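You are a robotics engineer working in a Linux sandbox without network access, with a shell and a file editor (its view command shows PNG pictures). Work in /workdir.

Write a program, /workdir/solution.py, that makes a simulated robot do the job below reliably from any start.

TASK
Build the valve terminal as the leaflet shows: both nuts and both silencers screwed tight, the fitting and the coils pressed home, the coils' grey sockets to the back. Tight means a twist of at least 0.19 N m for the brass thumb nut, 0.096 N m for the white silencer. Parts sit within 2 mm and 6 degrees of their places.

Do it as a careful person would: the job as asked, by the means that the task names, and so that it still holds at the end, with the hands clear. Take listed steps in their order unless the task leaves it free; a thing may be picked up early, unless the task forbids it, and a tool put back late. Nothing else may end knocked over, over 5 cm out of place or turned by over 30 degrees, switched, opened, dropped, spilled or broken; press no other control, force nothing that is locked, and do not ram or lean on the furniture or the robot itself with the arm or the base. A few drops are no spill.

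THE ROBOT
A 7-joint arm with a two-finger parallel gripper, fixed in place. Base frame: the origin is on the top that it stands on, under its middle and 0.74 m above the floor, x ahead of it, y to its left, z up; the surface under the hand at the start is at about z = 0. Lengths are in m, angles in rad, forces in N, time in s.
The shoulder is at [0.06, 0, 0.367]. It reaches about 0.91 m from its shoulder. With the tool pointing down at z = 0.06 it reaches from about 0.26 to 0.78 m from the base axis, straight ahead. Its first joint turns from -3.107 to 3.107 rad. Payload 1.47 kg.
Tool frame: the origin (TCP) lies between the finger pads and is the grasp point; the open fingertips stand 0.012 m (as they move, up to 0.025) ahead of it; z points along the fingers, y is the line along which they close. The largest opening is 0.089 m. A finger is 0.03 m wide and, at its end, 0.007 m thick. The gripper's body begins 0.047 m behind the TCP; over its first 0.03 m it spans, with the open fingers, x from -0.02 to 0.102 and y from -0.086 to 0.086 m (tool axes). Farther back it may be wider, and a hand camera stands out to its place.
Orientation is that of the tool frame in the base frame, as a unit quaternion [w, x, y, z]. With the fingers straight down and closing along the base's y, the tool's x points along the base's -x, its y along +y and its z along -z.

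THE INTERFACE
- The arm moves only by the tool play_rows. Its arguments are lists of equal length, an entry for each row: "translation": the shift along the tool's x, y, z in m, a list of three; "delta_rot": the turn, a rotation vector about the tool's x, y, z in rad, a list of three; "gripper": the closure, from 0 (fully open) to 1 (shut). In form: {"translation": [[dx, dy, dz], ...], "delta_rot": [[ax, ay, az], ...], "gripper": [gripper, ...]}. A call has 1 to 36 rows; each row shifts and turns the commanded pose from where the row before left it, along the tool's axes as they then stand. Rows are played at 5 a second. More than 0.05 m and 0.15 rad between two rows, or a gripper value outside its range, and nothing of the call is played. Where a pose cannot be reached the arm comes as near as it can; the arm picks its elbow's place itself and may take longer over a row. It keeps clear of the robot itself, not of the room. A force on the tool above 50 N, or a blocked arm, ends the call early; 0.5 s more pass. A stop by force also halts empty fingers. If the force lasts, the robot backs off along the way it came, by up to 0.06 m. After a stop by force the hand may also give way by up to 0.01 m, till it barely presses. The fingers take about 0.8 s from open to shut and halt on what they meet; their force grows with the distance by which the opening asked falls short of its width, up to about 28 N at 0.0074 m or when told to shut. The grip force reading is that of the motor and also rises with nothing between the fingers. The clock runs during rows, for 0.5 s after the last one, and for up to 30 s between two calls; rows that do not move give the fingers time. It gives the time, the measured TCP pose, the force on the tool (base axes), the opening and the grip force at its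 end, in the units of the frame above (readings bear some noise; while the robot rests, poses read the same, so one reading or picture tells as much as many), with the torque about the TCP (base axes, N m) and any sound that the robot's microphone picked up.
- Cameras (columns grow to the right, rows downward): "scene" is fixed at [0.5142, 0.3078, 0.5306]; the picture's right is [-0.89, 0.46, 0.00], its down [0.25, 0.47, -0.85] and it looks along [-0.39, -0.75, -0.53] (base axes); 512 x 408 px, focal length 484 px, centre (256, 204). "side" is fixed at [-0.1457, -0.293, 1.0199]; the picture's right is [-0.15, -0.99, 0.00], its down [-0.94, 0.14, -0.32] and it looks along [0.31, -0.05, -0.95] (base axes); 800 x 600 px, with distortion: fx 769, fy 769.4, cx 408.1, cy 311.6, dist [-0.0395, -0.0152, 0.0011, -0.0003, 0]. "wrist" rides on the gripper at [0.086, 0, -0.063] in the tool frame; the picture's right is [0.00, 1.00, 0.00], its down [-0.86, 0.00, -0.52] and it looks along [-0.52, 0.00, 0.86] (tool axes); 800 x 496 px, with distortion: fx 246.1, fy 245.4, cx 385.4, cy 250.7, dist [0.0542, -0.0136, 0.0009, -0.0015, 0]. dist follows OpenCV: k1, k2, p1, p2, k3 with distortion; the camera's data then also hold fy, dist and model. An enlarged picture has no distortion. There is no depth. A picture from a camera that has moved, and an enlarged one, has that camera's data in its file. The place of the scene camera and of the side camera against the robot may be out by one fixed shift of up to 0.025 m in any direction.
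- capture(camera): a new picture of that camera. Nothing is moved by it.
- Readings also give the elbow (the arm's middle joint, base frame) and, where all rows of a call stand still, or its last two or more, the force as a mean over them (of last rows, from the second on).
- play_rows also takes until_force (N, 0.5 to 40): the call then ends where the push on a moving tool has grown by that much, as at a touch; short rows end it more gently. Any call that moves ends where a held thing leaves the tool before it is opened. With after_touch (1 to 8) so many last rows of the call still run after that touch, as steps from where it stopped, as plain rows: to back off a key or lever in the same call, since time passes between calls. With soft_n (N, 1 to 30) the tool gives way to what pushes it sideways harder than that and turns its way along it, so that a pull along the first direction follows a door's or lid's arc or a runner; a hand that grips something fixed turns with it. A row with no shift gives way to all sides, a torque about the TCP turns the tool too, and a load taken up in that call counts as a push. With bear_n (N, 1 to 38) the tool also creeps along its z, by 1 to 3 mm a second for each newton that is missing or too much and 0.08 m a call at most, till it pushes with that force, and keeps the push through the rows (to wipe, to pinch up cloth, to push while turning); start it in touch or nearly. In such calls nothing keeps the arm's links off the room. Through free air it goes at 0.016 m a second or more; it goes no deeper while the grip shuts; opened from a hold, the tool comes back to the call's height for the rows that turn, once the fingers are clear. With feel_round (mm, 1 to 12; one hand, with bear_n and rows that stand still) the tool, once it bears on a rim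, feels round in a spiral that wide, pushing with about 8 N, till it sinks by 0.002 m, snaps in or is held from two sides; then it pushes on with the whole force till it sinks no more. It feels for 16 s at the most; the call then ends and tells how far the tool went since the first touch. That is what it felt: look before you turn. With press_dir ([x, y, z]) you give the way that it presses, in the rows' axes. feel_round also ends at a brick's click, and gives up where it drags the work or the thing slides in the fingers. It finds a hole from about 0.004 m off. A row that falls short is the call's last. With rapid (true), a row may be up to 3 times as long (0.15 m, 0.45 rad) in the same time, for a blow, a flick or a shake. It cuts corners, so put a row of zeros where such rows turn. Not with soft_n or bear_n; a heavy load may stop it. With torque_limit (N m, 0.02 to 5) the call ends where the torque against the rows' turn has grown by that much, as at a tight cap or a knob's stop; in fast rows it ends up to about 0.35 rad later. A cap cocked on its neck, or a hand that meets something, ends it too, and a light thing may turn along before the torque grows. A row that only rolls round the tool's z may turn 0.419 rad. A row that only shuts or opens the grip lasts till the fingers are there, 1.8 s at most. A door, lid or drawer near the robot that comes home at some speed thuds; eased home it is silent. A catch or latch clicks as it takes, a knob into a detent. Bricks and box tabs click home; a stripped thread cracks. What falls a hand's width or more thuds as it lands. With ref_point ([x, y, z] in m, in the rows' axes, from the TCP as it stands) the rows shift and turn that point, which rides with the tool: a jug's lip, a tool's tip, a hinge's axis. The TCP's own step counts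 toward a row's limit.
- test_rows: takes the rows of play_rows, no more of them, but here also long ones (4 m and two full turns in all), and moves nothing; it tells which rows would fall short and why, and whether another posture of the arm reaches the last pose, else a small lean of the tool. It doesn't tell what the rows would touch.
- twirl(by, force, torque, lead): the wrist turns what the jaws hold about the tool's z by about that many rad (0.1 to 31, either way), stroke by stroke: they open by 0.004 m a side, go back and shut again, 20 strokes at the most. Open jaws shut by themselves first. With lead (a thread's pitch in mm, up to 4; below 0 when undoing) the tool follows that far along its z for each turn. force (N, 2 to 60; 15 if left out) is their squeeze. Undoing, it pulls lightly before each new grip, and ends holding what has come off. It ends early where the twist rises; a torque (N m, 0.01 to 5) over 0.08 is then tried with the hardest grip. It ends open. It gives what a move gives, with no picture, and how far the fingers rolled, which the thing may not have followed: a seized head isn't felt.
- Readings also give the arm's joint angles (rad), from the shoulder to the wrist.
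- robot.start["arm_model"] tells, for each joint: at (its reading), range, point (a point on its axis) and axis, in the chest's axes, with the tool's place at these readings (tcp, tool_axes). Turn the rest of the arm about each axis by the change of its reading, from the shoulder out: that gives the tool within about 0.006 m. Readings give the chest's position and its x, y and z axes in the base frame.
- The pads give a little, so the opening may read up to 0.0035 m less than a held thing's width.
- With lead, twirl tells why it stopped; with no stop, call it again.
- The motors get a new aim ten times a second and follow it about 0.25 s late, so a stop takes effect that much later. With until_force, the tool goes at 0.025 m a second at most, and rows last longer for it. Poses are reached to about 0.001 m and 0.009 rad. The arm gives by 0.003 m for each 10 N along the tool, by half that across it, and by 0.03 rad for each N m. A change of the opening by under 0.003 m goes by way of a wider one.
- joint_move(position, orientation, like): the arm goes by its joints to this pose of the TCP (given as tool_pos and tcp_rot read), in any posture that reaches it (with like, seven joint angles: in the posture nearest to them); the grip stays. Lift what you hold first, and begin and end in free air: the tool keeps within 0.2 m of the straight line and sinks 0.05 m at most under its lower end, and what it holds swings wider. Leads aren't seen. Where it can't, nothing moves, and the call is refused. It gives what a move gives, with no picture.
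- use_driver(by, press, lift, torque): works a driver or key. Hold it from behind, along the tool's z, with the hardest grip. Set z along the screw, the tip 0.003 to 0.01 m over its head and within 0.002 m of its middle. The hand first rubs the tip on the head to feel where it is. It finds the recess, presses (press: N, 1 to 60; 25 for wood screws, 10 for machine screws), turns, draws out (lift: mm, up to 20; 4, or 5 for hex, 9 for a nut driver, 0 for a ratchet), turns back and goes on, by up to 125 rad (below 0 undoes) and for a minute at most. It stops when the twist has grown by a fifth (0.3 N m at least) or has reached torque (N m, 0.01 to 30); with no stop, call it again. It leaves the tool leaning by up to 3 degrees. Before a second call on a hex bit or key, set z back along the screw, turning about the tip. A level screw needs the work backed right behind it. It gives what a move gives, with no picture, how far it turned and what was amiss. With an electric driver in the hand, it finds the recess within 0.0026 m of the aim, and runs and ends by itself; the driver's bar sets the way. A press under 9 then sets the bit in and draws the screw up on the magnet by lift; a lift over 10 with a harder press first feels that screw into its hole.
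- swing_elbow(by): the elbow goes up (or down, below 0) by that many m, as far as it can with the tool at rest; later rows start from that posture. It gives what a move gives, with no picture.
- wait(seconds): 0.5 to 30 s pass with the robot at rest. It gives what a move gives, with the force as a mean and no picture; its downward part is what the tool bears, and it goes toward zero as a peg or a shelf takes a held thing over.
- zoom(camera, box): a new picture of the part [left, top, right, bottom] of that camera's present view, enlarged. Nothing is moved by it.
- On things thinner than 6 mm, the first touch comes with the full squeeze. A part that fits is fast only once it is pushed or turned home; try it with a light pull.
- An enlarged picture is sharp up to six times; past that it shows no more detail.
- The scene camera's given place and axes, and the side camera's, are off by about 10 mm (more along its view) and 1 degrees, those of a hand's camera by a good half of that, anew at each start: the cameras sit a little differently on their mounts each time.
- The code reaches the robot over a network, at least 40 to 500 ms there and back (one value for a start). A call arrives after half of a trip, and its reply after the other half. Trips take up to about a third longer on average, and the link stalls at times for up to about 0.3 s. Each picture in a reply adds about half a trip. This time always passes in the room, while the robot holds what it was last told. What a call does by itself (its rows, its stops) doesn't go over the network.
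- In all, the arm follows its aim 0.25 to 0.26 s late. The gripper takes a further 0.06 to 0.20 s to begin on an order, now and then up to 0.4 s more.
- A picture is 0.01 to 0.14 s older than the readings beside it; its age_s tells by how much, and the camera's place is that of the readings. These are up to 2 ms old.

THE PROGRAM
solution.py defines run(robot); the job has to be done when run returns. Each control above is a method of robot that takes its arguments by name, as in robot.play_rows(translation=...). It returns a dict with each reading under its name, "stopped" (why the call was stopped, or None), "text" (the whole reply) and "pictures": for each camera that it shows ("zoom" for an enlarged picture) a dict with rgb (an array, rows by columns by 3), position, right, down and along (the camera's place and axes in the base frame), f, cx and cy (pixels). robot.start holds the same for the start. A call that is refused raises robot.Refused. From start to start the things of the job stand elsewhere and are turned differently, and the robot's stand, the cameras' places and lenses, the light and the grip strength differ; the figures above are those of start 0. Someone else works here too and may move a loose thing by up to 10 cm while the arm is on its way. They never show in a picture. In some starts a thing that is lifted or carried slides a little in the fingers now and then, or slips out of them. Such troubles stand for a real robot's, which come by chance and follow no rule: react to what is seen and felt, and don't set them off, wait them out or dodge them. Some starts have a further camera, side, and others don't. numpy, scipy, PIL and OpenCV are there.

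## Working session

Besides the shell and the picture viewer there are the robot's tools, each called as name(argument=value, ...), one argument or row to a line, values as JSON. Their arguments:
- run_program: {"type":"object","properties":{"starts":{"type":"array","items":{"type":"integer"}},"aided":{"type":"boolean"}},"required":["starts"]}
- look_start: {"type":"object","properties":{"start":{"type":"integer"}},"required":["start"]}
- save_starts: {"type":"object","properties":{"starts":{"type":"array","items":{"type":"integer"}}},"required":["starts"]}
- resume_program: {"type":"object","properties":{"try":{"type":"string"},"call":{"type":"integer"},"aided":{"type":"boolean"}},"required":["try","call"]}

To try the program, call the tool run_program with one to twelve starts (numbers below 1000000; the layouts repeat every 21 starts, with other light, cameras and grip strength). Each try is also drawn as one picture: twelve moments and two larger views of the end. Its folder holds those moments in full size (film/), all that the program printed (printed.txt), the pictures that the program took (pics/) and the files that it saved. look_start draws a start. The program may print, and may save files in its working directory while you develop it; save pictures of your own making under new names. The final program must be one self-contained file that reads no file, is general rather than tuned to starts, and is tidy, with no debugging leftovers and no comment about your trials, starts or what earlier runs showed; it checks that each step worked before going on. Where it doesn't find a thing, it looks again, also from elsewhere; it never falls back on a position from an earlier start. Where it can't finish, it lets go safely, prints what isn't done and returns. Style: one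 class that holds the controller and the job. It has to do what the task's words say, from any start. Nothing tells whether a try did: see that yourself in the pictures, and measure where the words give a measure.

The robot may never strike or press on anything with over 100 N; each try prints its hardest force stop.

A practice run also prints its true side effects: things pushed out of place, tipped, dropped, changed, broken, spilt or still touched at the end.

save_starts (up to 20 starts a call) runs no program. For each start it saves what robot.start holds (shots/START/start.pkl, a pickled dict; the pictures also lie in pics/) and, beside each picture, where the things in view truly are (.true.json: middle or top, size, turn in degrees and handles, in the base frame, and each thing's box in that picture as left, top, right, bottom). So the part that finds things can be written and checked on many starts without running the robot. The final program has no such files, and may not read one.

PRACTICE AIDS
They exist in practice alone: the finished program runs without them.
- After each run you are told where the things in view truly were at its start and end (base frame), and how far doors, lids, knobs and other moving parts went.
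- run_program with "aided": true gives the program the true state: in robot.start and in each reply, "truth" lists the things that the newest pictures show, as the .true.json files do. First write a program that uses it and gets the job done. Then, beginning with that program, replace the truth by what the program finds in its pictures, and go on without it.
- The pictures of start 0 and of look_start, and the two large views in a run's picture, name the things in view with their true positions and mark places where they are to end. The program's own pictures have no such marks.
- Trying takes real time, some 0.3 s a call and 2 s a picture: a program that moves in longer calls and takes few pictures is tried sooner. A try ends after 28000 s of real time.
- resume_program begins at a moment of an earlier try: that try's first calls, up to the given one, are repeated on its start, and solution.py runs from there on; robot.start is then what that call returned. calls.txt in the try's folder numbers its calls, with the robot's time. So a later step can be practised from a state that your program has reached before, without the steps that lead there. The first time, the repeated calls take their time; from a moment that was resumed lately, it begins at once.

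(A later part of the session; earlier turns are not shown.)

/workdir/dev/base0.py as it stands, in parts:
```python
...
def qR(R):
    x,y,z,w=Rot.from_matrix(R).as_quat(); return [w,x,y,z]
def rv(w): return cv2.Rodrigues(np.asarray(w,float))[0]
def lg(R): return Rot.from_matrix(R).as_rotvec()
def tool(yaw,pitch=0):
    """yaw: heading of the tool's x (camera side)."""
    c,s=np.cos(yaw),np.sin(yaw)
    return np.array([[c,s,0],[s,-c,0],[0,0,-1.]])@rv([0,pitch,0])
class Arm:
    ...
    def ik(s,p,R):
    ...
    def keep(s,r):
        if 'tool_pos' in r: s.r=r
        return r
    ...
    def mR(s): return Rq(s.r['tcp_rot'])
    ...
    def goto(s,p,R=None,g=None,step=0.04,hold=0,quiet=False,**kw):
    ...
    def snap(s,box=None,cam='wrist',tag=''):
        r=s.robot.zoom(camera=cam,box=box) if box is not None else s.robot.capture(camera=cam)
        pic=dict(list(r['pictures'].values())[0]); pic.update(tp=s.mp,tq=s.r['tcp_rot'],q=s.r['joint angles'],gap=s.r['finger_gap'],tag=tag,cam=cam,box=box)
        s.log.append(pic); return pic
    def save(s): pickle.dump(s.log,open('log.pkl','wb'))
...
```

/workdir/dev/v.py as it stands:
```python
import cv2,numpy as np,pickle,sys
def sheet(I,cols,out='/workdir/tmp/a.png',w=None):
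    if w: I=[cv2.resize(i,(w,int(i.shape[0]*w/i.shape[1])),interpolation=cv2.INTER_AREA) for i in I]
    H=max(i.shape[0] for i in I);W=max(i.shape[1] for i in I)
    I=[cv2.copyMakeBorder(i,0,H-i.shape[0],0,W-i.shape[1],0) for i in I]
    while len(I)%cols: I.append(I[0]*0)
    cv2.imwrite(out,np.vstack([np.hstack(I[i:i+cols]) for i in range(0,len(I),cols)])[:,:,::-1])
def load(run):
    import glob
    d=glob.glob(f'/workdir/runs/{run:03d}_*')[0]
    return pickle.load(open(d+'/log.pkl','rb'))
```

```bash
cd /workdir; head -50 runs/007_start7/printed.txt | cut -c1-110; cd dev; python3 -c "
from v import *
L=load(7)
sheet([np.clip((p['rgb']/255.)**.6*255,0,255).astype(np.uint8) for p in (L[0],L[2],L[3])],3,w=530)"
```

```text
goto 2 err [-0.2 -1.6  0.3] [ 0.    -0.002  0.   ] None
jump 1.5 5.8 e 0.0 err [ 0.1 -0.6  0.1] [-0.0008  0.0018 -0.0005] dq [ 0.1081  0.0016 -0.106  -0.0006  0.0229 
(0, 0, 0) 1 {} moved [0. 0. 0.] tot [ 0.3 -0.4  0.2] [-0.001  0.002 -0.002]
(0, 0, 0) 1 {} moved [0. 0. 0.] tot [ 0.3 -0.4  0.2] [-0.001  0.002 -0.002]
(0.3, 0, 0) 1 {} moved [0. 0. 0.] tot [-0.  -0.4  0.2] [-0.001  0.002 -0.002]
(0.3, 0, 0) 1 {} moved [0. 0. 0.] tot [-0.3 -0.4  0.2] [-0.001  0.002 -0.002]
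(0.3, 0, 0) 1 {} moved [0. 0. 0.] tot [-0.6 -0.4  0.2] [-0.001  0.002 -0.002]
(0.3, 0, 0) 1 {} moved [0.7 0.8 0. ] tot [-0.2  0.4  0.2] [-0.001  0.002 -0.002]
(0.3, 0, 0) 1 {} moved [-0.1 -0.1  0. ] tot [-0.6  0.3  0.2] [-0.001  0.002 -0.002]
(-0.3, 0, 0) 1 {} moved [0. 0. 0.] tot [-0.3  0.3  0.2] [-0.001  0.002 -0.002]
(-0.3, 0, 0) 1 {} moved [-0.1 -1.4  0. ] tot [-0.1 -1.1  0.2] [-0.001  0.002 -0.002]
(-0.3, 0, 0) 1 {} moved [-0.7  0.8 -0.2] tot [-0.5 -0.3  0. ] [-0.001  0.002 -0.002]
(-0.3, 0, 0) 1 {} moved [0. 0. 0.] tot [-0.2 -0.3  0. ] [-0.001  0.002 -0.002]
(-0.3, 0, 0) 1 {} moved [0. 0. 0.] tot [ 0.1 -0.3  0. ] [-0.001  0.002 -0.002]
(0, 0.3, 0) 1 {} moved [0. 0. 0.] tot [ 0.1 -0.6  0. ] [-0.001  0.002 -0.002]
(0, 0.3, 0) 1 {} moved [0. 0. 0.] tot [ 0.1 -0.9  0. ] [-0.001  0.002 -0.002]
(0, 0.3, 0) 1 {} moved [0.3 1.6 0.1] tot [0.4 0.4 0.1] [-0.001  0.002 -0.002]
(0, 0.3, 0) 1 {} moved [ 0.   0.  -0.1] tot [0.4 0.1 0. ] [-0.001  0.002 -0.002]
(0, 0.3, 0) 1 {} moved [-0.8  0.7  1.1] tot [-0.4  0.5  1.1] [-0.001  0.002 -0.002]
(0, -0.3, 0) 1 {} moved [ 0.9 -0.6 -0.2] tot [0.5 0.2 0.9] [-0.001  0.002 -0.002]
(0, -0.3, 0) 1 {} moved [-1.  -0.9 -0.1] tot [-0.5 -0.4  0.8] [-0.001  0.002 -0.002]
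(0, -0.3, 0) 1 {} moved [0.1 0.1 0. ] tot [-0.4  0.   0.8] [-0.001  0.002 -0.002]
(0, -0.3, 0) 1 {} moved [ 0.6 -0.8 -0.8] tot [ 0.2 -0.5  0. ] [-0.001  0.002 -0.002]
(0, -0.3, 0) 1 {} moved [ 0.   0.  -0.1] tot [ 0.2 -0.2 -0.1] [-0.001  0.002 -0.002]
(0, 0, -0.3) 1 {} moved [0.  0.  0.1] tot [ 0.2 -0.2  0.3] [-0.001  0.002 -0.002]
(0, 0, -0.3) 1 {} moved [0. 0. 0.] tot [ 0.2 -0.2  0.6] [-0.001  0.002 -0.002]
(0, 0, -0.3) 1 {} moved [-0.1 -0.1 -1.4] tot [ 0.1 -0.3 -0.5] [-0.001  0.002 -0.002]
(0, 0, -3) 1 {} moved [-0.7  0.8 -2.8] tot [-0.6  0.5 -0.3] [-0.001  0.002 -0.002]
(0, 0, -3) 1 {} moved [ 0.1  0.1 -3. ] tot [-0.5  0.6 -0.3] [-0.001  0.002 -0.002]
(0, 0, -3) 1 {} moved [-0.8 -0.7 -3.2] tot [-1.3 -0.1 -0.5] [-0.001  0.002 -0.002]
(0, 0, -10) 1 {} moved [  0.8  -0.7 -10.8] tot [-0.5 -0.8 -1.3] [-0.001  0.002 -0.002]
(0, 0, -10) 1 {} moved [ 0.1  0.  -9.6] tot [-0.4 -0.8 -0.9] [-0.001  0.002 -0.002]
(0, 0, -30) 1 {} moved [  0.9   0.3 -29.8] tot [ 0.5 -0.5 -0.7] [-0.001  0.002 -0.002]
(0, 0, 30) 1 {} moved [-0.2 -0.2 31.4] tot [ 0.3 -0.7  0.7] [-0.001  0.002 -0.002]
(0, 0, 30) 1 {} moved [ 0.6 -0.4 29.9] tot [ 0.9 -1.1  0.6] [-0.001  0.002 -0.002]
jump 0.3 1.0 e 0.0 err [ 0.5 -0.3  0. ] [-0.0008  0.0018 -0.0023] dq [ 0.0521  0.0016 -0.051  -0.0026  0.0089 
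(0, 0, -40) 8 {} moved [ -0.9   0.9 -41.1] tot [-0.4  0.6 -1.1] [-0.001  0.002 -0.002]
(0, 0, -10) 8 {} moved [ 0.  -0.1 -8. ] tot [-0.4  0.5  0.9] [-0.001  0.002 -0.002]
(0, 0, -20) 1 {'until_force': 5} moved [ -0.1  -0.2 -20.2] tot [-0.5  0.3  0.7] [-0.001  0.002 -0.002]
jump 0.4 1.3 e 0.0 err [ 0.6  0.5 -0.4] [ 0.0018  0.0008 -0.0023] dq [ 0.0771 -0.0004 -0.073   0.0004  0.0139 
(0, 0, -40) 8 {} moved [ -0.7  -1.  -39.4] tot [-0.1 -0.5  0.2] [-0.001  0.002 -0.002]
(0, 0, -10) 8 {} moved [  0.   -0.2 -10.3] tot [-0.1 -0.7 -0.1] [-0.001  0.002 -0.002]
(0, 0, -20) 1 {'until_force': 5} moved [  1.2   2.  -19.4] tot [1.1 1.3 0.5] [-0.001  0.002 -0.002]
jump 0.4 1.3 e 0.0 err [ 0.1  0.1 -0.1] [ 0.0018  0.0008 -0.0031] dq [ 0.0401 -0.0004 -0.038   0.0024  0.0049 
jump 0.5 1.1 e 0.0 err [-0.3  0.  -0.1] [-0.0008  0.0018 -0.0005] dq [ 0.0374  0.0005 -0.038   0.0009  0.0049 
jump 0.4 1.0 e 0.0 err [ 0.7  0.2 -0.4] [-0.0008  0.0018 -0.0005] dq [ 0.0387  0.0034 -0.037  -0.0015  0.0049 
jump 0.3 1.1 e 0.0 err [-0.3  0.  -0.4] [-0.0008  0.0018 -0.0005] dq [ 0.0377  0.0001 -0.037   0.0015  0.0049 
jump 0.4 1.1 e 0.0 err [ 0.  -0.1  0.3] [-0.0008  0.0018 -0.0005] dq [ 0.0397  0.     -0.037  -0.      0.0069 
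jump 0.4 1.1 e 0.0 err [0.1 0.1 0. ] [-0.0026  0.0011 -0.0005] dq [ 0.0397  0.0018 -0.038  -0.0013  0.0089  0.
jump 0.6 1.1 e 0.0 err [ 0.2 -0.3 -0.3] [-0.0008  0.0018 -0.0005] dq [ 0.0401  0.0012 -0.038  -0.0023  0.0089 
```

View /workdir/tmp/a.png

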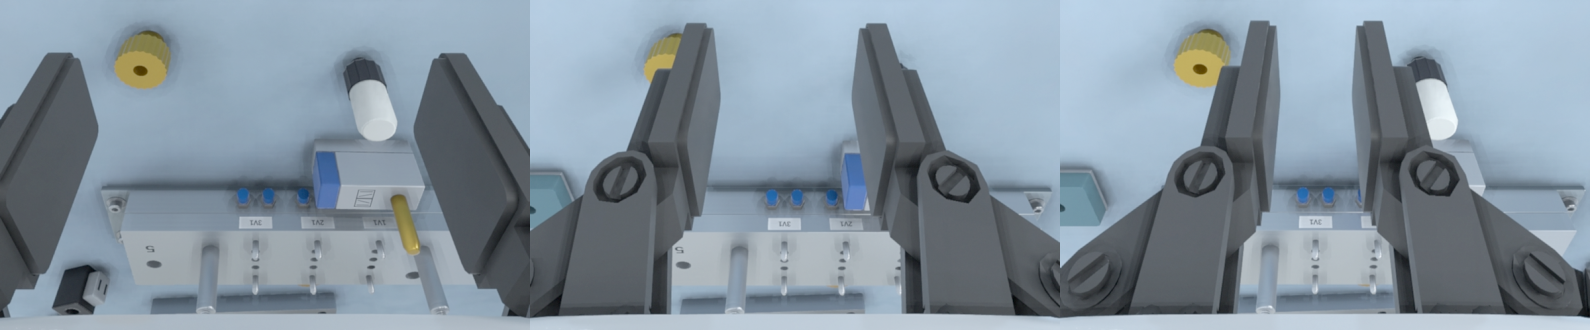

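```bash
cd /workdir/dev; cat >> base0.py <<'E'
def tip(gap): return np.interp(gap,[0,.0126,.022,.04,.062,.0886],[.0244,.0252,.0253,.0241,.0207,.0123])
def G(gap): return float(np.clip(1-gap/.0887,0,1))
def show(a,tag):
    r=a.r; t=r['text'].split('\n'); k=[l for l in t if not l.startswith(('clock','tool_pos','tcp_rot','ft_force','wrist_torque','finger_','joint','elbow','chest','mean force'))]
    print(tag,'t',r['clock'],(a.mp*1e3).round(1),'F',r.get('mean force',r['ft_force']),'T',r['wrist_torque'],'gap',r['finger_gap'],r['finger_force'],k)
def qjump(a,p,R,like=None):
    p=np.array(p,float); q=a.ik(p,R)[0] if like is None else np.array(like)
    a.keep(a.robot.joint_move(position=p.tolist(),orientation=qR(R),like=q.tolist())); a.p,a.R=p,R
def fine(a,p,R):
    for i in range(4):
        qjump(a,p,R,a.r['joint angles'])
        if np.linalg.norm((a.mp-p)[:2])<.00035: break
def touch(a,d,f,**kw):
    p0=a.p.copy(); d=np.array(d,float); r=a.goto(a.p+d,quiet=True,until_force=f,**kw)
    if r['stopped']: u=d/np.linalg.norm(d); a.p=p0+u*((a.mp-p0)@u)
    return r
def pick(a,xy,yaw,ztip,w,opening,g=1.0):
    R=tool(yaw); p=np.array([*xy,ztip+tip(w)])
    a.goto(a.p+[0,0,max(0,0.17-a.p[2])],quiet=True); qjump(a,[*xy,0.17],R); a.goto(p+[0,0,.002],g=G(opening),quiet=True); fine(a,p,R); show(a,'pre')
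    a.goto(p,g=g,hold=3,quiet=True); show(a,'grip'); off=a.mR.T@(np.array([*xy,0])-a.mp); a.snap([265,250,505,400],tag='held')
    a.goto([*xy,0.17],quiet=True); a.snap([265,250,505,400],tag='held'); return off
MAN=np.array([.4545,-.0992,0]); MY=-.7847
def man(x,y,z): return MAN+rv([0,0,MY])@np.array([x,y,z])/1e3
def over(a,X,yaw,off,clear=.003):
    R=tool(yaw); off=off*[1,0,1]; p=X-R@off
    qjump(a,[*p[:2],0.18],R); a.goto(p+[0,0,clear+.003],quiet=True); fine(a,p+[0,0,clear],R); show(a,'over'); print('   err',(a.mp-p)*1e3); a.snap([265,230,505,380],tag='over'); return p
def bear(a,f,n=5,**kw):
    a.keep(a.robot.play_rows(translation=[[0,0,0]]*n,delta_rot=[[0,0,0]]*n,gripper=[a.g]*n,bear_n=f,**kw)); a.p=a.mp
def leave(a,gap):
    a.goto(a.p,g=G(gap),hold=2,quiet=True); show(a,'open'); a.goto(a.p+[0,0,.04],quiet=True); a.snap([265,150,505,300],tag='left')
E
cat > e4.py <<'E'
def run(robot):
    a=Arm(robot); a.goto(a.p+[0,0,0.05]); r=np.radians
    front=MY-np.pi/2
    off=pick(a,[.342,-.1875],r(-100),.011,.0197,.04)
    p=over(a,man(-104,6,30),r(-100),off); touch(a,[0,0,-.012],4); show(a,'touch'); print('  depth',(p-a.mp)*1e3)
    for i in range(4):
        a.keep(robot.twirl(by=20,lead=1.0,torque=0.13,force=20)); show(a,'twirl'); print(a.r['joint angles'])
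        if 'tight' in a.r['text'] or a.r['stopped']: break
    a.p,a.R=a.mp,a.mR; leave(a,.035)
    off=pick(a,[.3727,.103],r(-45),.0145,.058,.072,G(.054))
    p=over(a,man(-38,0,39-16),r(-45),off); touch(a,[0,0,-.015],3); show(a,'touch'); print('  depth',(p-a.mp)*1e3); leave(a,.066)
    off=pick(a,[.3884,-.1287],r(43.3+180),.012,.058,.075)
    p=over(a,man(-38,0,39),r(-45),off); touch(a,[0,0,-.015],5); show(a,'touch'); print('  depth',(p-a.mp)*1e3); leave(a,.066)
    off=pick(a,[.5832,-.0411],r(-40.9),.002,.016,.035)
    p=over(a,man(0,-13,83),r(-45),off); touch(a,[0,0,-.025],5); show(a,'touch'); print('  depth',(p-a.mp)*1e3); leave(a,.026)
    off=pick(a,[.4092,-.2756],r(-100),.010,.0245,.045)
    p=over(a,man(-66,-13,83),r(-100),off); touch(a,[0,0,-.012],4); show(a,'touch'); print('  depth',(p-a.mp)*1e3)
    for i in range(4):
        a.keep(robot.twirl(by=20,lead=1.0,torque=0.25,force=20)); show(a,'twirl')
        if 'tight' in a.r['text'] or a.r['stopped']: break
    a.p,a.R=a.mp,a.mR; leave(a,.035)
    off=pick(a,[.639,-.1621],r(67.7-90),.008,.0226,.04)
    p=over(a,man(-38,16,90),r(-135),off); touch(a,[0,0,-.035],5); show(a,'touch'); print('  depth',(p-a.mp)*1e3)
    for f in (10,20,30):
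        bear(a,f); show(a,'bear')
    leave(a,.03)
    a.save()
E
cat base0.py e4.py > ../solution.py
```

```text
(no output)
```

run_program(
  starts=[7],
)

```text
start 7: the program ran to its end; ended at 267 s after 128 calls; force stops 0; side effects: none; picture: runs/008_start7/film.png
truly, at the start (base frame, m): green seal plate middle [0.296, 0.178, 0.018], turned -45.0 degrees; blue valve middle [0.388, -0.13, 0.029], turned 43.0 degrees; green seal plate middle [0.334, 0.14, 0.018], turned -45.0 degrees; red valve middle [0.34, 0.282, 0.029], turned 149.0 degrees; green seal plate middle [0.372, 0.102, 0.018], turned -45.0 degrees; yellow valve middle [0.249, 0.016, 0.029], turned -134.0 degrees; clamp bar middle [0.582, -0.041, 0.006], turned -41.0 degrees; black solenoid coil middle [0.698, -0.456, 0.013], turned -121.0 degrees; black solenoid coil middle [0.635, -0.162, 0.013], turned 68.0 degrees; black solenoid coil middle [0.776, -0.366, 0.013], turned -83.0 degrees; brass thumb nut middle [0.487, -0.067, 0.011], turned -124.0 degrees; brass thumb nut middle [0.409, -0.277, 0.011], turned 62.0 degrees; white silencer middle [0.725, -0.134, 0.022], turned -155.0 degrees; white silencer middle [0.342, -0.189, 0.022], turned -105.0 degrees; blue supply fitting middle [0.769, -0.266, 0.014], turned -67.0 degrees; seal rest middle [0.334, 0.14, 0.008], turned -45.0 degrees
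truly, at the end (base frame, m): green seal plate middle [0.296, 0.178, 0.018], turned -45.0 degrees; blue valve middle [0.428, -0.074, 0.062], turned 135.0 degrees; green seal plate middle [0.334, 0.14, 0.018], turned -45.0 degrees; red valve middle [0.34, 0.282, 0.029], turned 149.0 degrees; green seal plate middle [0.428, -0.074, 0.032], turned -45.0 degrees; yellow valve middle [0.249, 0.016, 0.029], turned -134.0 degrees; clamp bar middle [0.518, -0.087, 0.029], turned 9.0 degrees; black solenoid coil middle [0.698, -0.456, 0.013], turned -121.0 degrees; black solenoid coil middle [0.446, -0.058, 0.076], turned -45.0 degrees; black solenoid coil middle [0.776, -0.366, 0.013], turned -83.0 degrees; brass thumb nut middle [0.487, -0.067, 0.011], turned -124.0 degrees; brass thumb nut middle [0.542, 0.071, 0.012], turned -18.0 degrees; white silencer middle [0.725, -0.134, 0.022], turned -155.0 degrees; white silencer middle [0.385, -0.023, 0.045], turned -97.0 degrees; blue supply fitting middle [0.769, -0.266, 0.014], turned -67.0 degrees; seal rest middle [0.334, 0.14, 0.008], turned -45.0 degrees
 26.8] F [0.1, 0.6, 0.4] T [-0.02, 0.02, 0.03] gap 0.0355 0.1 []
grip t 174.0 [583.2 -41.   27. ] F [0.06, -0.07, 0.17] T [-0.04, -0.06, -0.01] gap 0.0161 27.9 []
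over t 184.0 [ 446.7 -108.4  116. ] F [-0.2, -0.3, 5.9] T [0.14, 0.2, 0.01] gap 0.0161 27.7 []
   err [ 1.4679 -0.0831  6.0001]
touch t 185.8 [ 446.7 -109.6  115.1] F [1.3, -1.8, -0.9] T [-0.07, -0.06, -0.02] gap 0.0161 27.7 ["stopped in row 1: the force on the tool changed by as much as was asked; the commanded pose now lies on the row's line, as far along as the tool got"]
  depth [-1.4679  1.2831 -5.1001]
open t 187.7 [ 445.4 -108.4  115.1] F [0.5, -0.84, -0.21] T [-0.02, -0.02, 0.01] gap 0.0264 0.0 []
pre t 198.2 [ 409.  -276.    35.5] F [-0.5, 0.3, 0.5] T [0.02, 0.0, -0.02] gap 0.0458 0.1 []
grip t 200.4 [ 409.1 -276.1   35.5] F [0.1, -0.09, 0.01] T [0.01, 0.02, -0.02] gap 0.0247 27.9 []
over t 210.6 [401.4 -60.3 127.6] F [-0.9, 5.8, 14.2] T [0.05, 0.02, 0.0] gap 0.0241 28.1 []
   err [2.8587 1.8659 9.0987]
touch t 212.4 [401.7 -60.3 127.2] F [-0.2, 0.0, 0.5] T [0.0, 0.0, 0.03] gap 0.0241 28.0 ["stopped in row 1: the force on the tool changed by as much as was asked; the commanded pose now lies on the row's line, as far along as the tool got"]
  depth [-3.1587 -1.8659 -8.6987]
twirl t 231.7 [401.2 -61.7 125.1] F [0.15, 0.03, -0.04] T [-0.02, -0.01, 0.01] gap 0.0003 22.5 ['fingers rolled: 1.047', 'strokes: 1', 'stopped: the grip shut on nothing']
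open t 233.7 [401.2 -61.7 125. ] F [-0.06, 0.02, -0.04] T [0.0, -0.01, 0.0] gap 0.0348 0.1 []
pre t 242.9 [ 639.1 -162.2   33.5] F [0.0, 0.9, 0.4] T [-0.01, -0.01, 0.01] gap 0.04 0.1 []
grip t 245.3 [ 639.1 -162.2   33.5] F [0.16, 0.07, -0.12] T [0.02, 0.02, 0.0] gap 0.0229 27.5 []
over t 254.1 [438.7 -61.3 126.7] F [-0.7, 0.3, -1.1] T [0.0, 0.0, 0.0] gap 0.0229 27.9 []
   err [-0.1157 -0.1716  3.2002]
touch t 257.1 [440.2 -60.3  96.4] F [-0.6, 1.4, 0.5] T [0.0, 0.01, -0.02] gap 0.0229 28.4 ["stopped in row 1: the force on the tool changed by as much as was asked; the commanded pose now lies on the row's line, as far along as the tool got"]
  depth [-1.3843 -0.8284 27.0998]
bear t 259.0 [440.4 -60.6  96.4] F [-1.94, 0.91, 8.96] T [0.01, 0.07, -0.02] gap 0.0229 28.2 []
bear t 260.9 [441.4 -60.8  96.4] F [-4.74, 1.11, 18.64] T [0.07, 0.29, 0.02] gap 0.0229 27.4 []
bear t 262.8 [443.6 -60.9  92.6] F [-5.55, 1.32, 25.21] T [0.13, 0.21, -0.01] gap 0.0229 27.9 []
open t 265.3 [443.4 -61.   92.5] F [-0.29, -0.08, 0.28] T [0.0, 0.04, 0.06] gap 0.0303 0.1 []
```

```bash
cd /workdir; head -30 runs/008_start7/printed.txt | cut -c1-250 | sed 's/; the commanded pose.*//' ; cd dev; python3 -c "
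from v import *
L=load(8)
sheet([np.clip((p['rgb']/255.)**.8*255,0,255).astype(np.uint8) for i,p in enumerate(L) if i%4!=0],3,w=440)"
```

```text
goto 2 err [-0.5 -0.9  0.1] [ 0.    -0.002 -0.002] None
pre t 13.9 [ 342.4 -187.1   35.9] F [0.0, -0.5, 0.5] T [0.01, 0.03, -0.01] gap 0.0396 0.1 []
grip t 16.0 [ 342.4 -187.1   35.9] F [-0.04, 0.04, 0.11] T [-0.02, -0.02, 0.0] gap 0.0199 27.7 []
over t 23.1 [385.2 -20.9  69.2] F [-0.2, 0.1, 1.2] T [0.02, 0.01, 0.0] gap 0.0199 27.3 []
   err [-0.0026  0.2642  3.298 ]
touch t 25.2 [385.4 -20.8  62. ] F [0.5, 0.5, 0.2] T [-0.03, -0.01, 0.02] gap 0.0199 27.7 ["stopped in row 1: the force on the tool changed by as much as was asked
  depth [-0.1974 -0.3642  3.902 ]
twirl t 85.1 [384.6 -22.8  59.7] F [-0.07, 0.04, 0.15] T [-0.02, 0.01, -0.01] gap 0.0296 0.0 ['fingers rolled: 17.628', 'strokes: 7']
[0.691, 0.356, -0.571, 2.679, 0.934, 0.241, 2.906]
twirl t 106.7 [385.1 -23.1  59.7] F [0.14, 0.01, -0.06] T [-0.02, 0.02, 0.02] gap 0.0296 0.1 ['fingers rolled: 0.733', 'strokes: 2', 'stopped: the twist at the wrist rose to the torque asked for']
[0.031, 0.269, -0.068, 2.745, 0.143, 0.12, 0.344]
open t 108.4 [385.1 -23.1  59.7] F [0.12, -0.07, 0.23] T [0.01, 0.0, 0.02] gap 0.0349 0.1 []
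pre t 119.2 [372.3 103.4  36.4] F [0.5, -0.8, 0.2] T [0.0, 0.01, 0.03] gap 0.0726 0.0 []
grip t 121.3 [372.4 103.4  36.4] F [0.01, 0.0, 0.38] T [-0.02, -0.03, -0.04] gap 0.0579 11.5 []
over t 131.7 [428.  -72.3  62.7] F [0.4, 0.2, -1.0] T [-0.01, -0.03, 0.03] gap 0.0579 11.4 []
   err [ 0.6242 -0.1866  3.2981]
touch t 133.6 [427.3 -72.2  59.2] F [-1.3, -0.6, -0.3] T [-0.02, 0.0, -0.01] gap 0.0579 11.6 ["stopped in row 1: the force on the tool changed by as much as was asked
  depth [0.0758 0.0866 0.2019]
open t 135.5 [427.3 -72.2  59.1] F [0.11, -0.4, 0.12] T [0.01, -0.01, -0.01] gap 0.0656 0.1 []
pre t 147.3 [ 388.5 -129.1   33.5] F [-0.3, 0.3, -0.5] T [0.02, 0.0, 0.0] gap 0.0747 0.2 []
grip t 149.3 [ 388.5 -129.    33.6] F [0.16, -0.04, 0.48] T [0.04, -0.01, 0.02] gap 0.0579 26.9 []
over t 160.7 [427.5 -72.8  75.9] F [-0.1, 0.3, -0.6] T [-0.03, 0.02, 0.0] gap 0.0579 27.3 []
   err [-0.2057 -0.3568  3.3   ]
touch t 162.7 [427.  -72.5  70.9] F [-1.4, 0.2, -1.8] T [-0.01, 0.04, 0.01] gap 0.0579 27.4 ["stopped in row 1: the force on the tool changed by as much as was asked
  depth [0.7057 0.0568 1.7   ]
open t 164.6 [428.  -72.6  71.5] F [-0.33, -0.21, -0.28] T [0.0, 0.0, 0.02] gap 0.0658 0.1 []
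pre t 171.9 [583.1 -41.   26.8] F [0.1, 0.6, 0.4] T [-0.02, 0.02, 0.03] gap 0.0355 0.1 []
grip t 174.0 [583.2 -41.   27. ] F [0.06, -0.07, 0.17] T [-0.04, -0.06, -0.01] gap 0.0161 27.9 []
over t 184.0 [ 446.7 -108.4  116. ] F [-0.2, -0.3, 5.9] T [0.14, 0.2, 0.01] gap 0.0161 27.7 []
   err [ 1.4679 -0.0831  6.0001]
```

View /workdir/tmp/a.png

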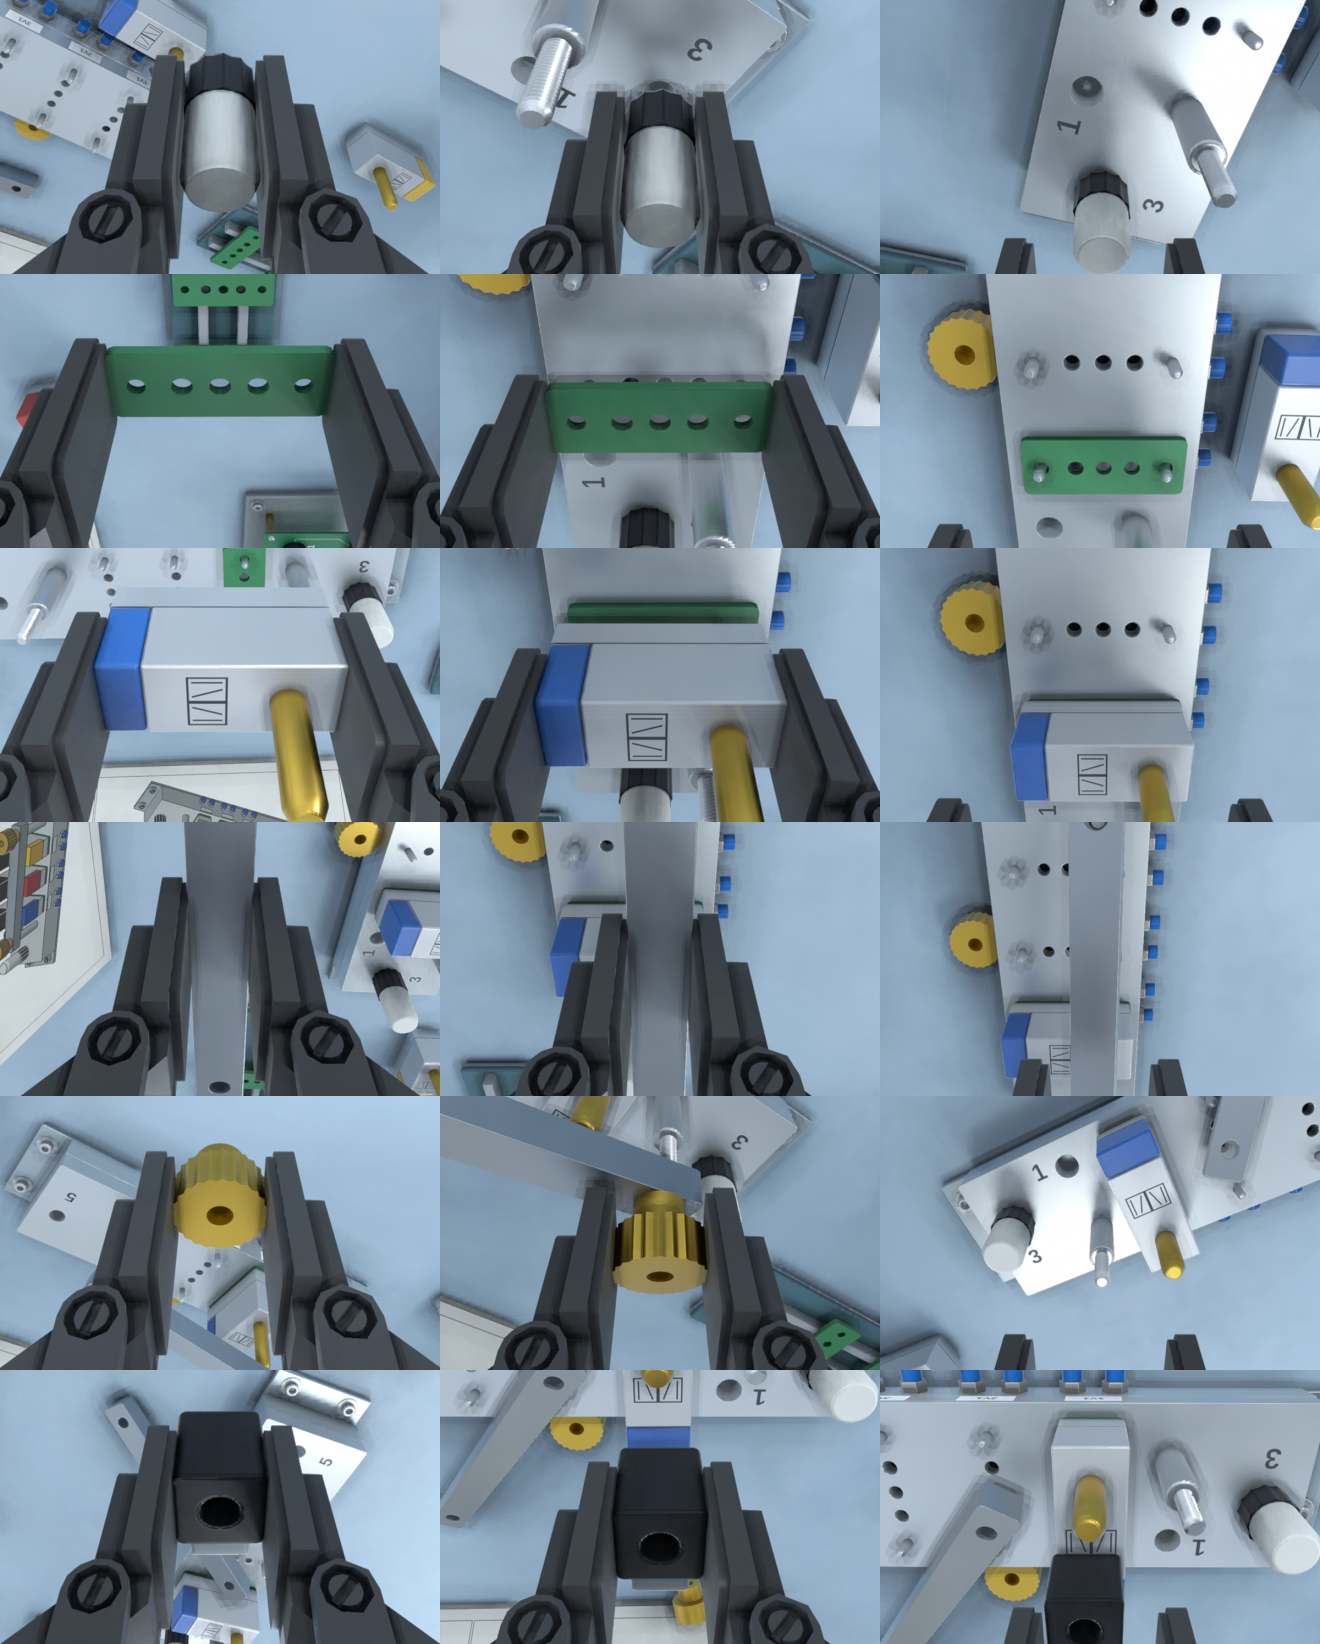

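```bash
cd /workdir/dev
cat > e5.py <<'E'
def run(robot):
    a=Arm(robot); a.goto(a.p+[0,0,0.05]); r=np.radians
    R=tool(r(-20),0.45); X=np.array([.7711,-.2638,0]); p=X+[0,0,.022]-R[:,2]*.019
    qjump(a,p+[0,0,.1],R); a.goto(p+[0,0,.002],g=G(.035),quiet=True); fine(a,p,R); a.goto(p,g=1,hold=3,quiet=True); show(a,'grip'); off=a.mR.T@(X-a.mp)
    a.snap([265,250,505,400]); a.goto(p+[0,0,.13],quiet=True)
    R=tool(r(100),0.45); p=man(-68,21,30)-R@(off*[1,0,1]); qjump(a,p+[0,0,.1],R); a.goto(p+[0,0,.006],quiet=True); fine(a,p+[0,0,.003],R); a.snap([265,250,505,400])
    touch(a,[0,0,-.015],4); show(a,'touch'); print('  depth',(p-a.mp)*1e3)
    for f in (8,14,20,26):
        touch(a,[0,0,-.015],f); show(a,'touch'); print('  depth',(p-a.mp)*1e3)
    leave(a,.025)
    for i,xy in enumerate([[.3727,.103],[.3340,.1412],[.2958,.1793]]):
        off=pick(a,xy,r(-45),.0155,.058,.072,G(.054))
        p=over(a,man(-38+38*i,0,39-16),r(-45),off); touch(a,[0,0,-.015],4+4*i); show(a,'touch'); print('  depth',(p-a.mp)*1e3); leave(a,.066)
    for i,(xy,yaw) in enumerate([([.3884,-.1287],43.3),([.3392,.283],149),([.249,.0167],-134)]):
        off=pick(a,xy,r(yaw),.012,.058,.075)
        p=over(a,man(-38+38*i,0,39),r(-45),off); touch(a,[0,0,-.015],5+4*i); show(a,'touch'); print('  depth',(p-a.mp)*1e3); leave(a,.066)
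    off=pick(a,[.5832,-.0411],r(-40.9),.002,.016,.035)
    p=over(a,man(0,-13,83),r(-45),off); touch(a,[0,0,-.025],5); show(a,'touch'); print('  depth',(p-a.mp)*1e3); leave(a,.026)
    off=pick(a,[.4092,-.2756],r(-100),.010,.0245,.045)
    p=over(a,man(-66,-13,83),r(-100),off); touch(a,[0,0,-.012],4); show(a,'touch'); print('  depth',(p-a.mp)*1e3)
    for i in range(4):
        a.keep(robot.twirl(by=30,lead=1.0,torque=0.25,force=20)); show(a,'twirl')
        if 'stopped' in a.r['text']: break
    a.p,a.R=a.mp,a.mR; leave(a,.035)
    off=pick(a,[.639,-.1621],r(67.7-90),.008,.0226,.04)
    p=over(a,man(38,16,91),r(-135),off); touch(a,[0,0,-.035],5); show(a,'touch'); print('  depth',(p-a.mp)*1e3)
    for f in (8,14,20,26):
        touch(a,[0,0,-.015],f); show(a,'touch'); print('  depth',(p-a.mp)*1e3)
    leave(a,.03)
    a.save()
E
sed -i "s/,r\['finger_force'\],k)/,r['finger_force'],[l[:16] if 'commanded' in l else l for l in k])/; s/show(a,'pre')//; s/show(a,'over'); //; s/show(a,'open'); //" base0.py; cat base0.py e5.py > ../solution.py
```

```text
(no output)
```

run_program(
  starts=[7],
)

```text
start 7: the program crashed; ended at 170 s after 117 calls; force stops 0; side effects: none; picture: runs/009_start7/film.png
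truly, at the start (base frame, m): green seal plate middle [0.296, 0.178, 0.018], turned -45.0 degrees; blue valve middle [0.388, -0.13, 0.029], turned 43.0 degrees; green seal plate middle [0.334, 0.14, 0.018], turned -45.0 degrees; red valve middle [0.34, 0.282, 0.029], turned 149.0 degrees; green seal plate middle [0.372, 0.102, 0.018], turned -45.0 degrees; yellow valve middle [0.249, 0.016, 0.029], turned -134.0 degrees; clamp bar middle [0.582, -0.041, 0.006], turned -41.0 degrees; black solenoid coil middle [0.698, -0.456, 0.013], turned -121.0 degrees; black solenoid coil middle [0.635, -0.162, 0.013], turned 68.0 degrees; black solenoid coil middle [0.776, -0.366, 0.013], turned -83.0 degrees; brass thumb nut middle [0.487, -0.067, 0.011], turned -124.0 degrees; brass thumb nut middle [0.409, -0.277, 0.011], turned 62.0 degrees; white silencer middle [0.725, -0.134, 0.022], turned -155.0 degrees; white silencer middle [0.342, -0.189, 0.022], turned -105.0 degrees; blue supply fitting middle [0.769, -0.266, 0.014], turned -67.0 degrees; seal rest middle [0.334, 0.14, 0.008], turned -45.0 degrees
truly, at the end (base frame, m): green seal plate middle [0.482, -0.127, 0.032], turned -45.0 degrees; blue valve middle [0.428, -0.074, 0.062], turned -45.0 degrees; green seal plate middle [0.455, -0.1, 0.032], turned -45.0 degrees; red valve middle [0.454, -0.1, 0.062], turned -45.0 degrees; green seal plate middle [0.427, -0.074, 0.032], turned -45.0 degrees; yellow valve middle [0.249, 0.016, 0.029], turned -134.0 degrees; clamp bar middle [0.582, -0.041, 0.006], turned -41.0 degrees; black solenoid coil middle [0.698, -0.456, 0.013], turned -121.0 degrees; black solenoid coil middle [0.635, -0.162, 0.013], turned 68.0 degrees; black solenoid coil middle [0.776,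 -0.366, 0.013], turned -83.0 degrees; brass thumb nut middle [0.487, -0.067, 0.011], turned -124.0 degrees; brass thumb nut middle [0.409, -0.277, 0.011], turned 62.0 degrees; white silencer middle [0.725, -0.134, 0.022], turned -155.0 degrees; white silencer middle [0.342, -0.189, 0.022], turned -105.0 degrees; blue supply fitting middle [0.421, -0.037, 0.037], turned 50.0 degrees; fitting holder middle [0.614, -0.302, 0.007], turned -45.0 degrees
 [0.0, 0.08, 0.07] gap 0.0143 27.8 ['stopped in row 1']
  depth [-1.1926  1.7524  1.1199]
grip t 48.0 [372.8 103.5  36.9] F [0.09, 0.02, 0.05] T [-0.02, -0.01, 0.03] gap 0.0583 11.1 []
   err [0.2976 0.1399 3.2986]
touch t 59.5 [427.7 -72.4  59.8] F [-0.5, -0.9, -0.4] T [-0.03, 0.03, 0.0] gap 0.0583 11.1 ['stopped in row 1']
  depth [-0.2976  0.2601  0.1014]
grip t 74.1 [333.9 140.8  36.8] F [-0.09, -0.33, 0.04] T [-0.01, -0.02, -0.01] gap 0.058 11.5 []
   err [-0.2501  0.4501  3.1   ]
touch t 87.6 [454.  -99.6  51.5] F [0.2, 0.2, 0.3] T [0.03, -0.01, -0.04] gap 0.058 10.7 ['stopped in row 1']
  depth [0.6501 0.2499 8.3   ]
grip t 103.0 [296.  179.3  36.9] F [-0.16, -0.15, 0.42] T [-0.02, 0.02, 0.01] gap 0.058 10.5 []
   err [0.2594 0.103  3.1997]
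touch t 115.6 [ 481.3 -126.8   51.8] F [-0.3, -1.4, 0.2] T [-0.02, -0.03, 0.02] gap 0.058 11.1 ['stopped in row 1']
  depth [0.1406 0.697  8.1003]
grip t 128.0 [ 388.2 -128.7   33.7] F [-0.13, -0.17, 0.25] T [0.0, 0.02, 0.0] gap 0.058 27.6 []
   err [0.1095 0.328  3.1999]
touch t 139.4 [428.  -72.2  73.2] F [0.1, -0.5, -1.2] T [-0.02, -0.04, 0.04] gap 0.058 27.7 ['stopped in row 1']
  depth [-0.5095 -0.028  -0.4999]
grip t 152.7 [339.5 282.8  33.7] F [-0.1, -0.11, 0.35] T [0.01, -0.02, 0.0] gap 0.0581 27.7 []
   err [0.2673 0.1327 2.9003]
touch t 164.1 [ 454.9 -100.5   66.7] F [-0.4, -1.9, 0.4] T [-0.03, -0.04, -0.11] gap 0.0581 27.9 ['stopped in row 1']
  depth [-0.6673  1.5673  5.9997]
Traceback (most recent call last):
  File "solution.py", line 127, in run
    off=pick(a,xy,r(yaw),.012,.058,.075)
  File "solution.py", line 101, in pick
    a.goto(a.p+[0,0,max(0,0.17-a.p[2])],quiet=True); qjump(a,[*xy,0.17],R); a.goto(p+[0,0,.002],g=G(opening),quiet=True); fine(a,p,R);
                                                     ~~~~~^^^^^^^^^^^^^^^^
  File "solution.py", line 90, in qjump
    a.keep(a.robot.joint_move(position=p.tolist(),orientation=qR(R),like=q.tolist())); a.p,a.R=p,R
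           ~~~~~~~~~~~~~~~~~~^^^^^^^^^^^^^^^^^^^^^^^^^^^^^^^^^^^^^^^^^^^^^^^^^^^^^^^
Refused: it found no way there; nothing moved
```

```bash
cd /workdir; cat runs/009_start7/printed.txt | cut -c1-200 | sed 's/ T \[[^]]*\]//; s/ t [0-9.]*//' | head -48
```

```text
goto 2 err [ 0.2 -1.7  0.2] [ 0.    -0.002  0.   ] None
grip [ 763.6 -260.8   38.6] F [-0.08, -0.04, 0.02] gap 0.0143 27.8 []
touch [423.1 -44.7  69.5] F [2.2, 0.1, 0.2] gap 0.0143 28.0 ['stopped in row 1']
  depth [-0.4926  0.5524 -0.8801]
touch [423.4 -45.   68.8] F [1.9, 0.1, 3.3] gap 0.0143 27.9 ['stopped in row 1']
  depth [-0.7926  0.8524 -0.1801]
touch [423.9 -45.5  67.7] F [2.2, 0.1, 3.1] gap 0.0143 28.0 ['stopped in row 1']
  depth [-1.2926  1.3524  0.9199]
touch [423.9 -45.4  67.4] F [1.9, -1.9, 3.4] gap 0.0143 28.0 ['stopped in row 1']
  depth [-1.2926  1.2524  1.2199]
touch [423.8 -45.9  67.5] F [1.6, -0.6, 3.3] gap 0.0143 27.8 ['stopped in row 1']
  depth [-1.1926  1.7524  1.1199]
grip [372.8 103.5  36.9] F [0.09, 0.02, 0.05] gap 0.0583 11.1 []
   err [0.2976 0.1399 3.2986]
touch [427.7 -72.4  59.8] F [-0.5, -0.9, -0.4] gap 0.0583 11.1 ['stopped in row 1']
  depth [-0.2976  0.2601  0.1014]
grip [333.9 140.8  36.8] F [-0.09, -0.33, 0.04] gap 0.058 11.5 []
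   err [-0.2501  0.4501  3.1   ]
touch [454.  -99.6  51.5] F [0.2, 0.2, 0.3] gap 0.058 10.7 ['stopped in row 1']
  depth [0.6501 0.2499 8.3   ]
grip [296.  179.3  36.9] F [-0.16, -0.15, 0.42] gap 0.058 10.5 []
   err [0.2594 0.103  3.1997]
touch [ 481.3 -126.8   51.8] F [-0.3, -1.4, 0.2] gap 0.058 11.1 ['stopped in row 1']
  depth [0.1406 0.697  8.1003]
grip [ 388.2 -128.7   33.7] F [-0.13, -0.17, 0.25] gap 0.058 27.6 []
   err [0.1095 0.328  3.1999]
touch [428.  -72.2  73.2] F [0.1, -0.5, -1.2] gap 0.058 27.7 ['stopped in row 1']
  depth [-0.5095 -0.028  -0.4999]
grip [339.5 282.8  33.7] F [-0.1, -0.11, 0.35] gap 0.0581 27.7 []
   err [0.2673 0.1327 2.9003]
touch [ 454.9 -100.5   66.7] F [-0.4, -1.9, 0.4] gap 0.0581 27.9 ['stopped in row 1']
  depth [-0.6673  1.5673  5.9997]
Traceback (most recent call last):
  File "solution.py", line 127, in run
    off=pick(a,xy,r(yaw),.012,.058,.075)
  File "solution.py", line 101, in pick
    a.goto(a.p+[0,0,max(0,0.17-a.p[2])],quiet=True); qjump(a,[*xy,0.17],R); a.goto(p+[0,0,.002],g=G(opening),quiet=True); fine(a,p,R);
                                                     ~~~~~^^^^^^^^^^^^^^^^
  File "solution.py", line 90, in qjump
    a.keep(a.robot.joint_move(position=p.tolist(),orientation=qR(R),like=q.tolist())); a.p,a.R=p,R
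           ~~~~~~~~~~~~~~~~~~^^^^^^^^^^^^^^^^^^^^^^^^^^^^^^^^^^^^^^^^^^^^^^^^^^^^^^^
```

```bash
cd /workdir/dev
cat > e6.py <<'E'
def run(robot):
    a=Arm(robot); r=np.radians
    a.goto(a.p+[0,0,0.05],quiet=True); qjump(a,[.36,-.15,.2],tool(0))
    def test(p,R):
        t=robot.test_rows(translation=[(a.R.T@(np.array(p)-a.p)).tolist()],delta_rot=[lg(a.R.T@R).tolist()],gripper=[.3])['text']
        return t
    for rr in (.12,.14,.16,.18,.2,.22):
        for yaw in (0,45,90,135,175):
            print(rr,yaw,test([.06+rr,0,.04],tool(r(yaw))))
    c=robot.start['pictures']['scene']; C=np.array(c['position']); P=np.array([.40,0.1,.25]); d=(P-C)/np.linalg.norm(P-C)
    z=np.array([0,0,-1.]);z-=d*(z@d);z/=np.linalg.norm(z)
    for x in (np.cross(d,z),d):
        R=np.c_[x,np.cross(z,x),z]
        try: qjump(a,P,R)
        except robot.Refused: R=R@rv([0,0,np.pi]); qjump(a,P,R)
        for g in (0,.72):
            a.goto(P,g=g,hold=3,quiet=True); X=P-z*.07-C; u=c['cx']+c['f']*(X@c['right'])/(X@c['along']); v=c['cy']+c['f']*(X@c['down'])/(X@c['along']); h=c['f']*.13/np.linalg.norm(X)
            a.snap([u-h*1.25,v-h,u+h*1.25,v+h],cam='scene')
    a.save()
E
cat base0.py e6.py > ../solution.py
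```

```text
(no output)
```

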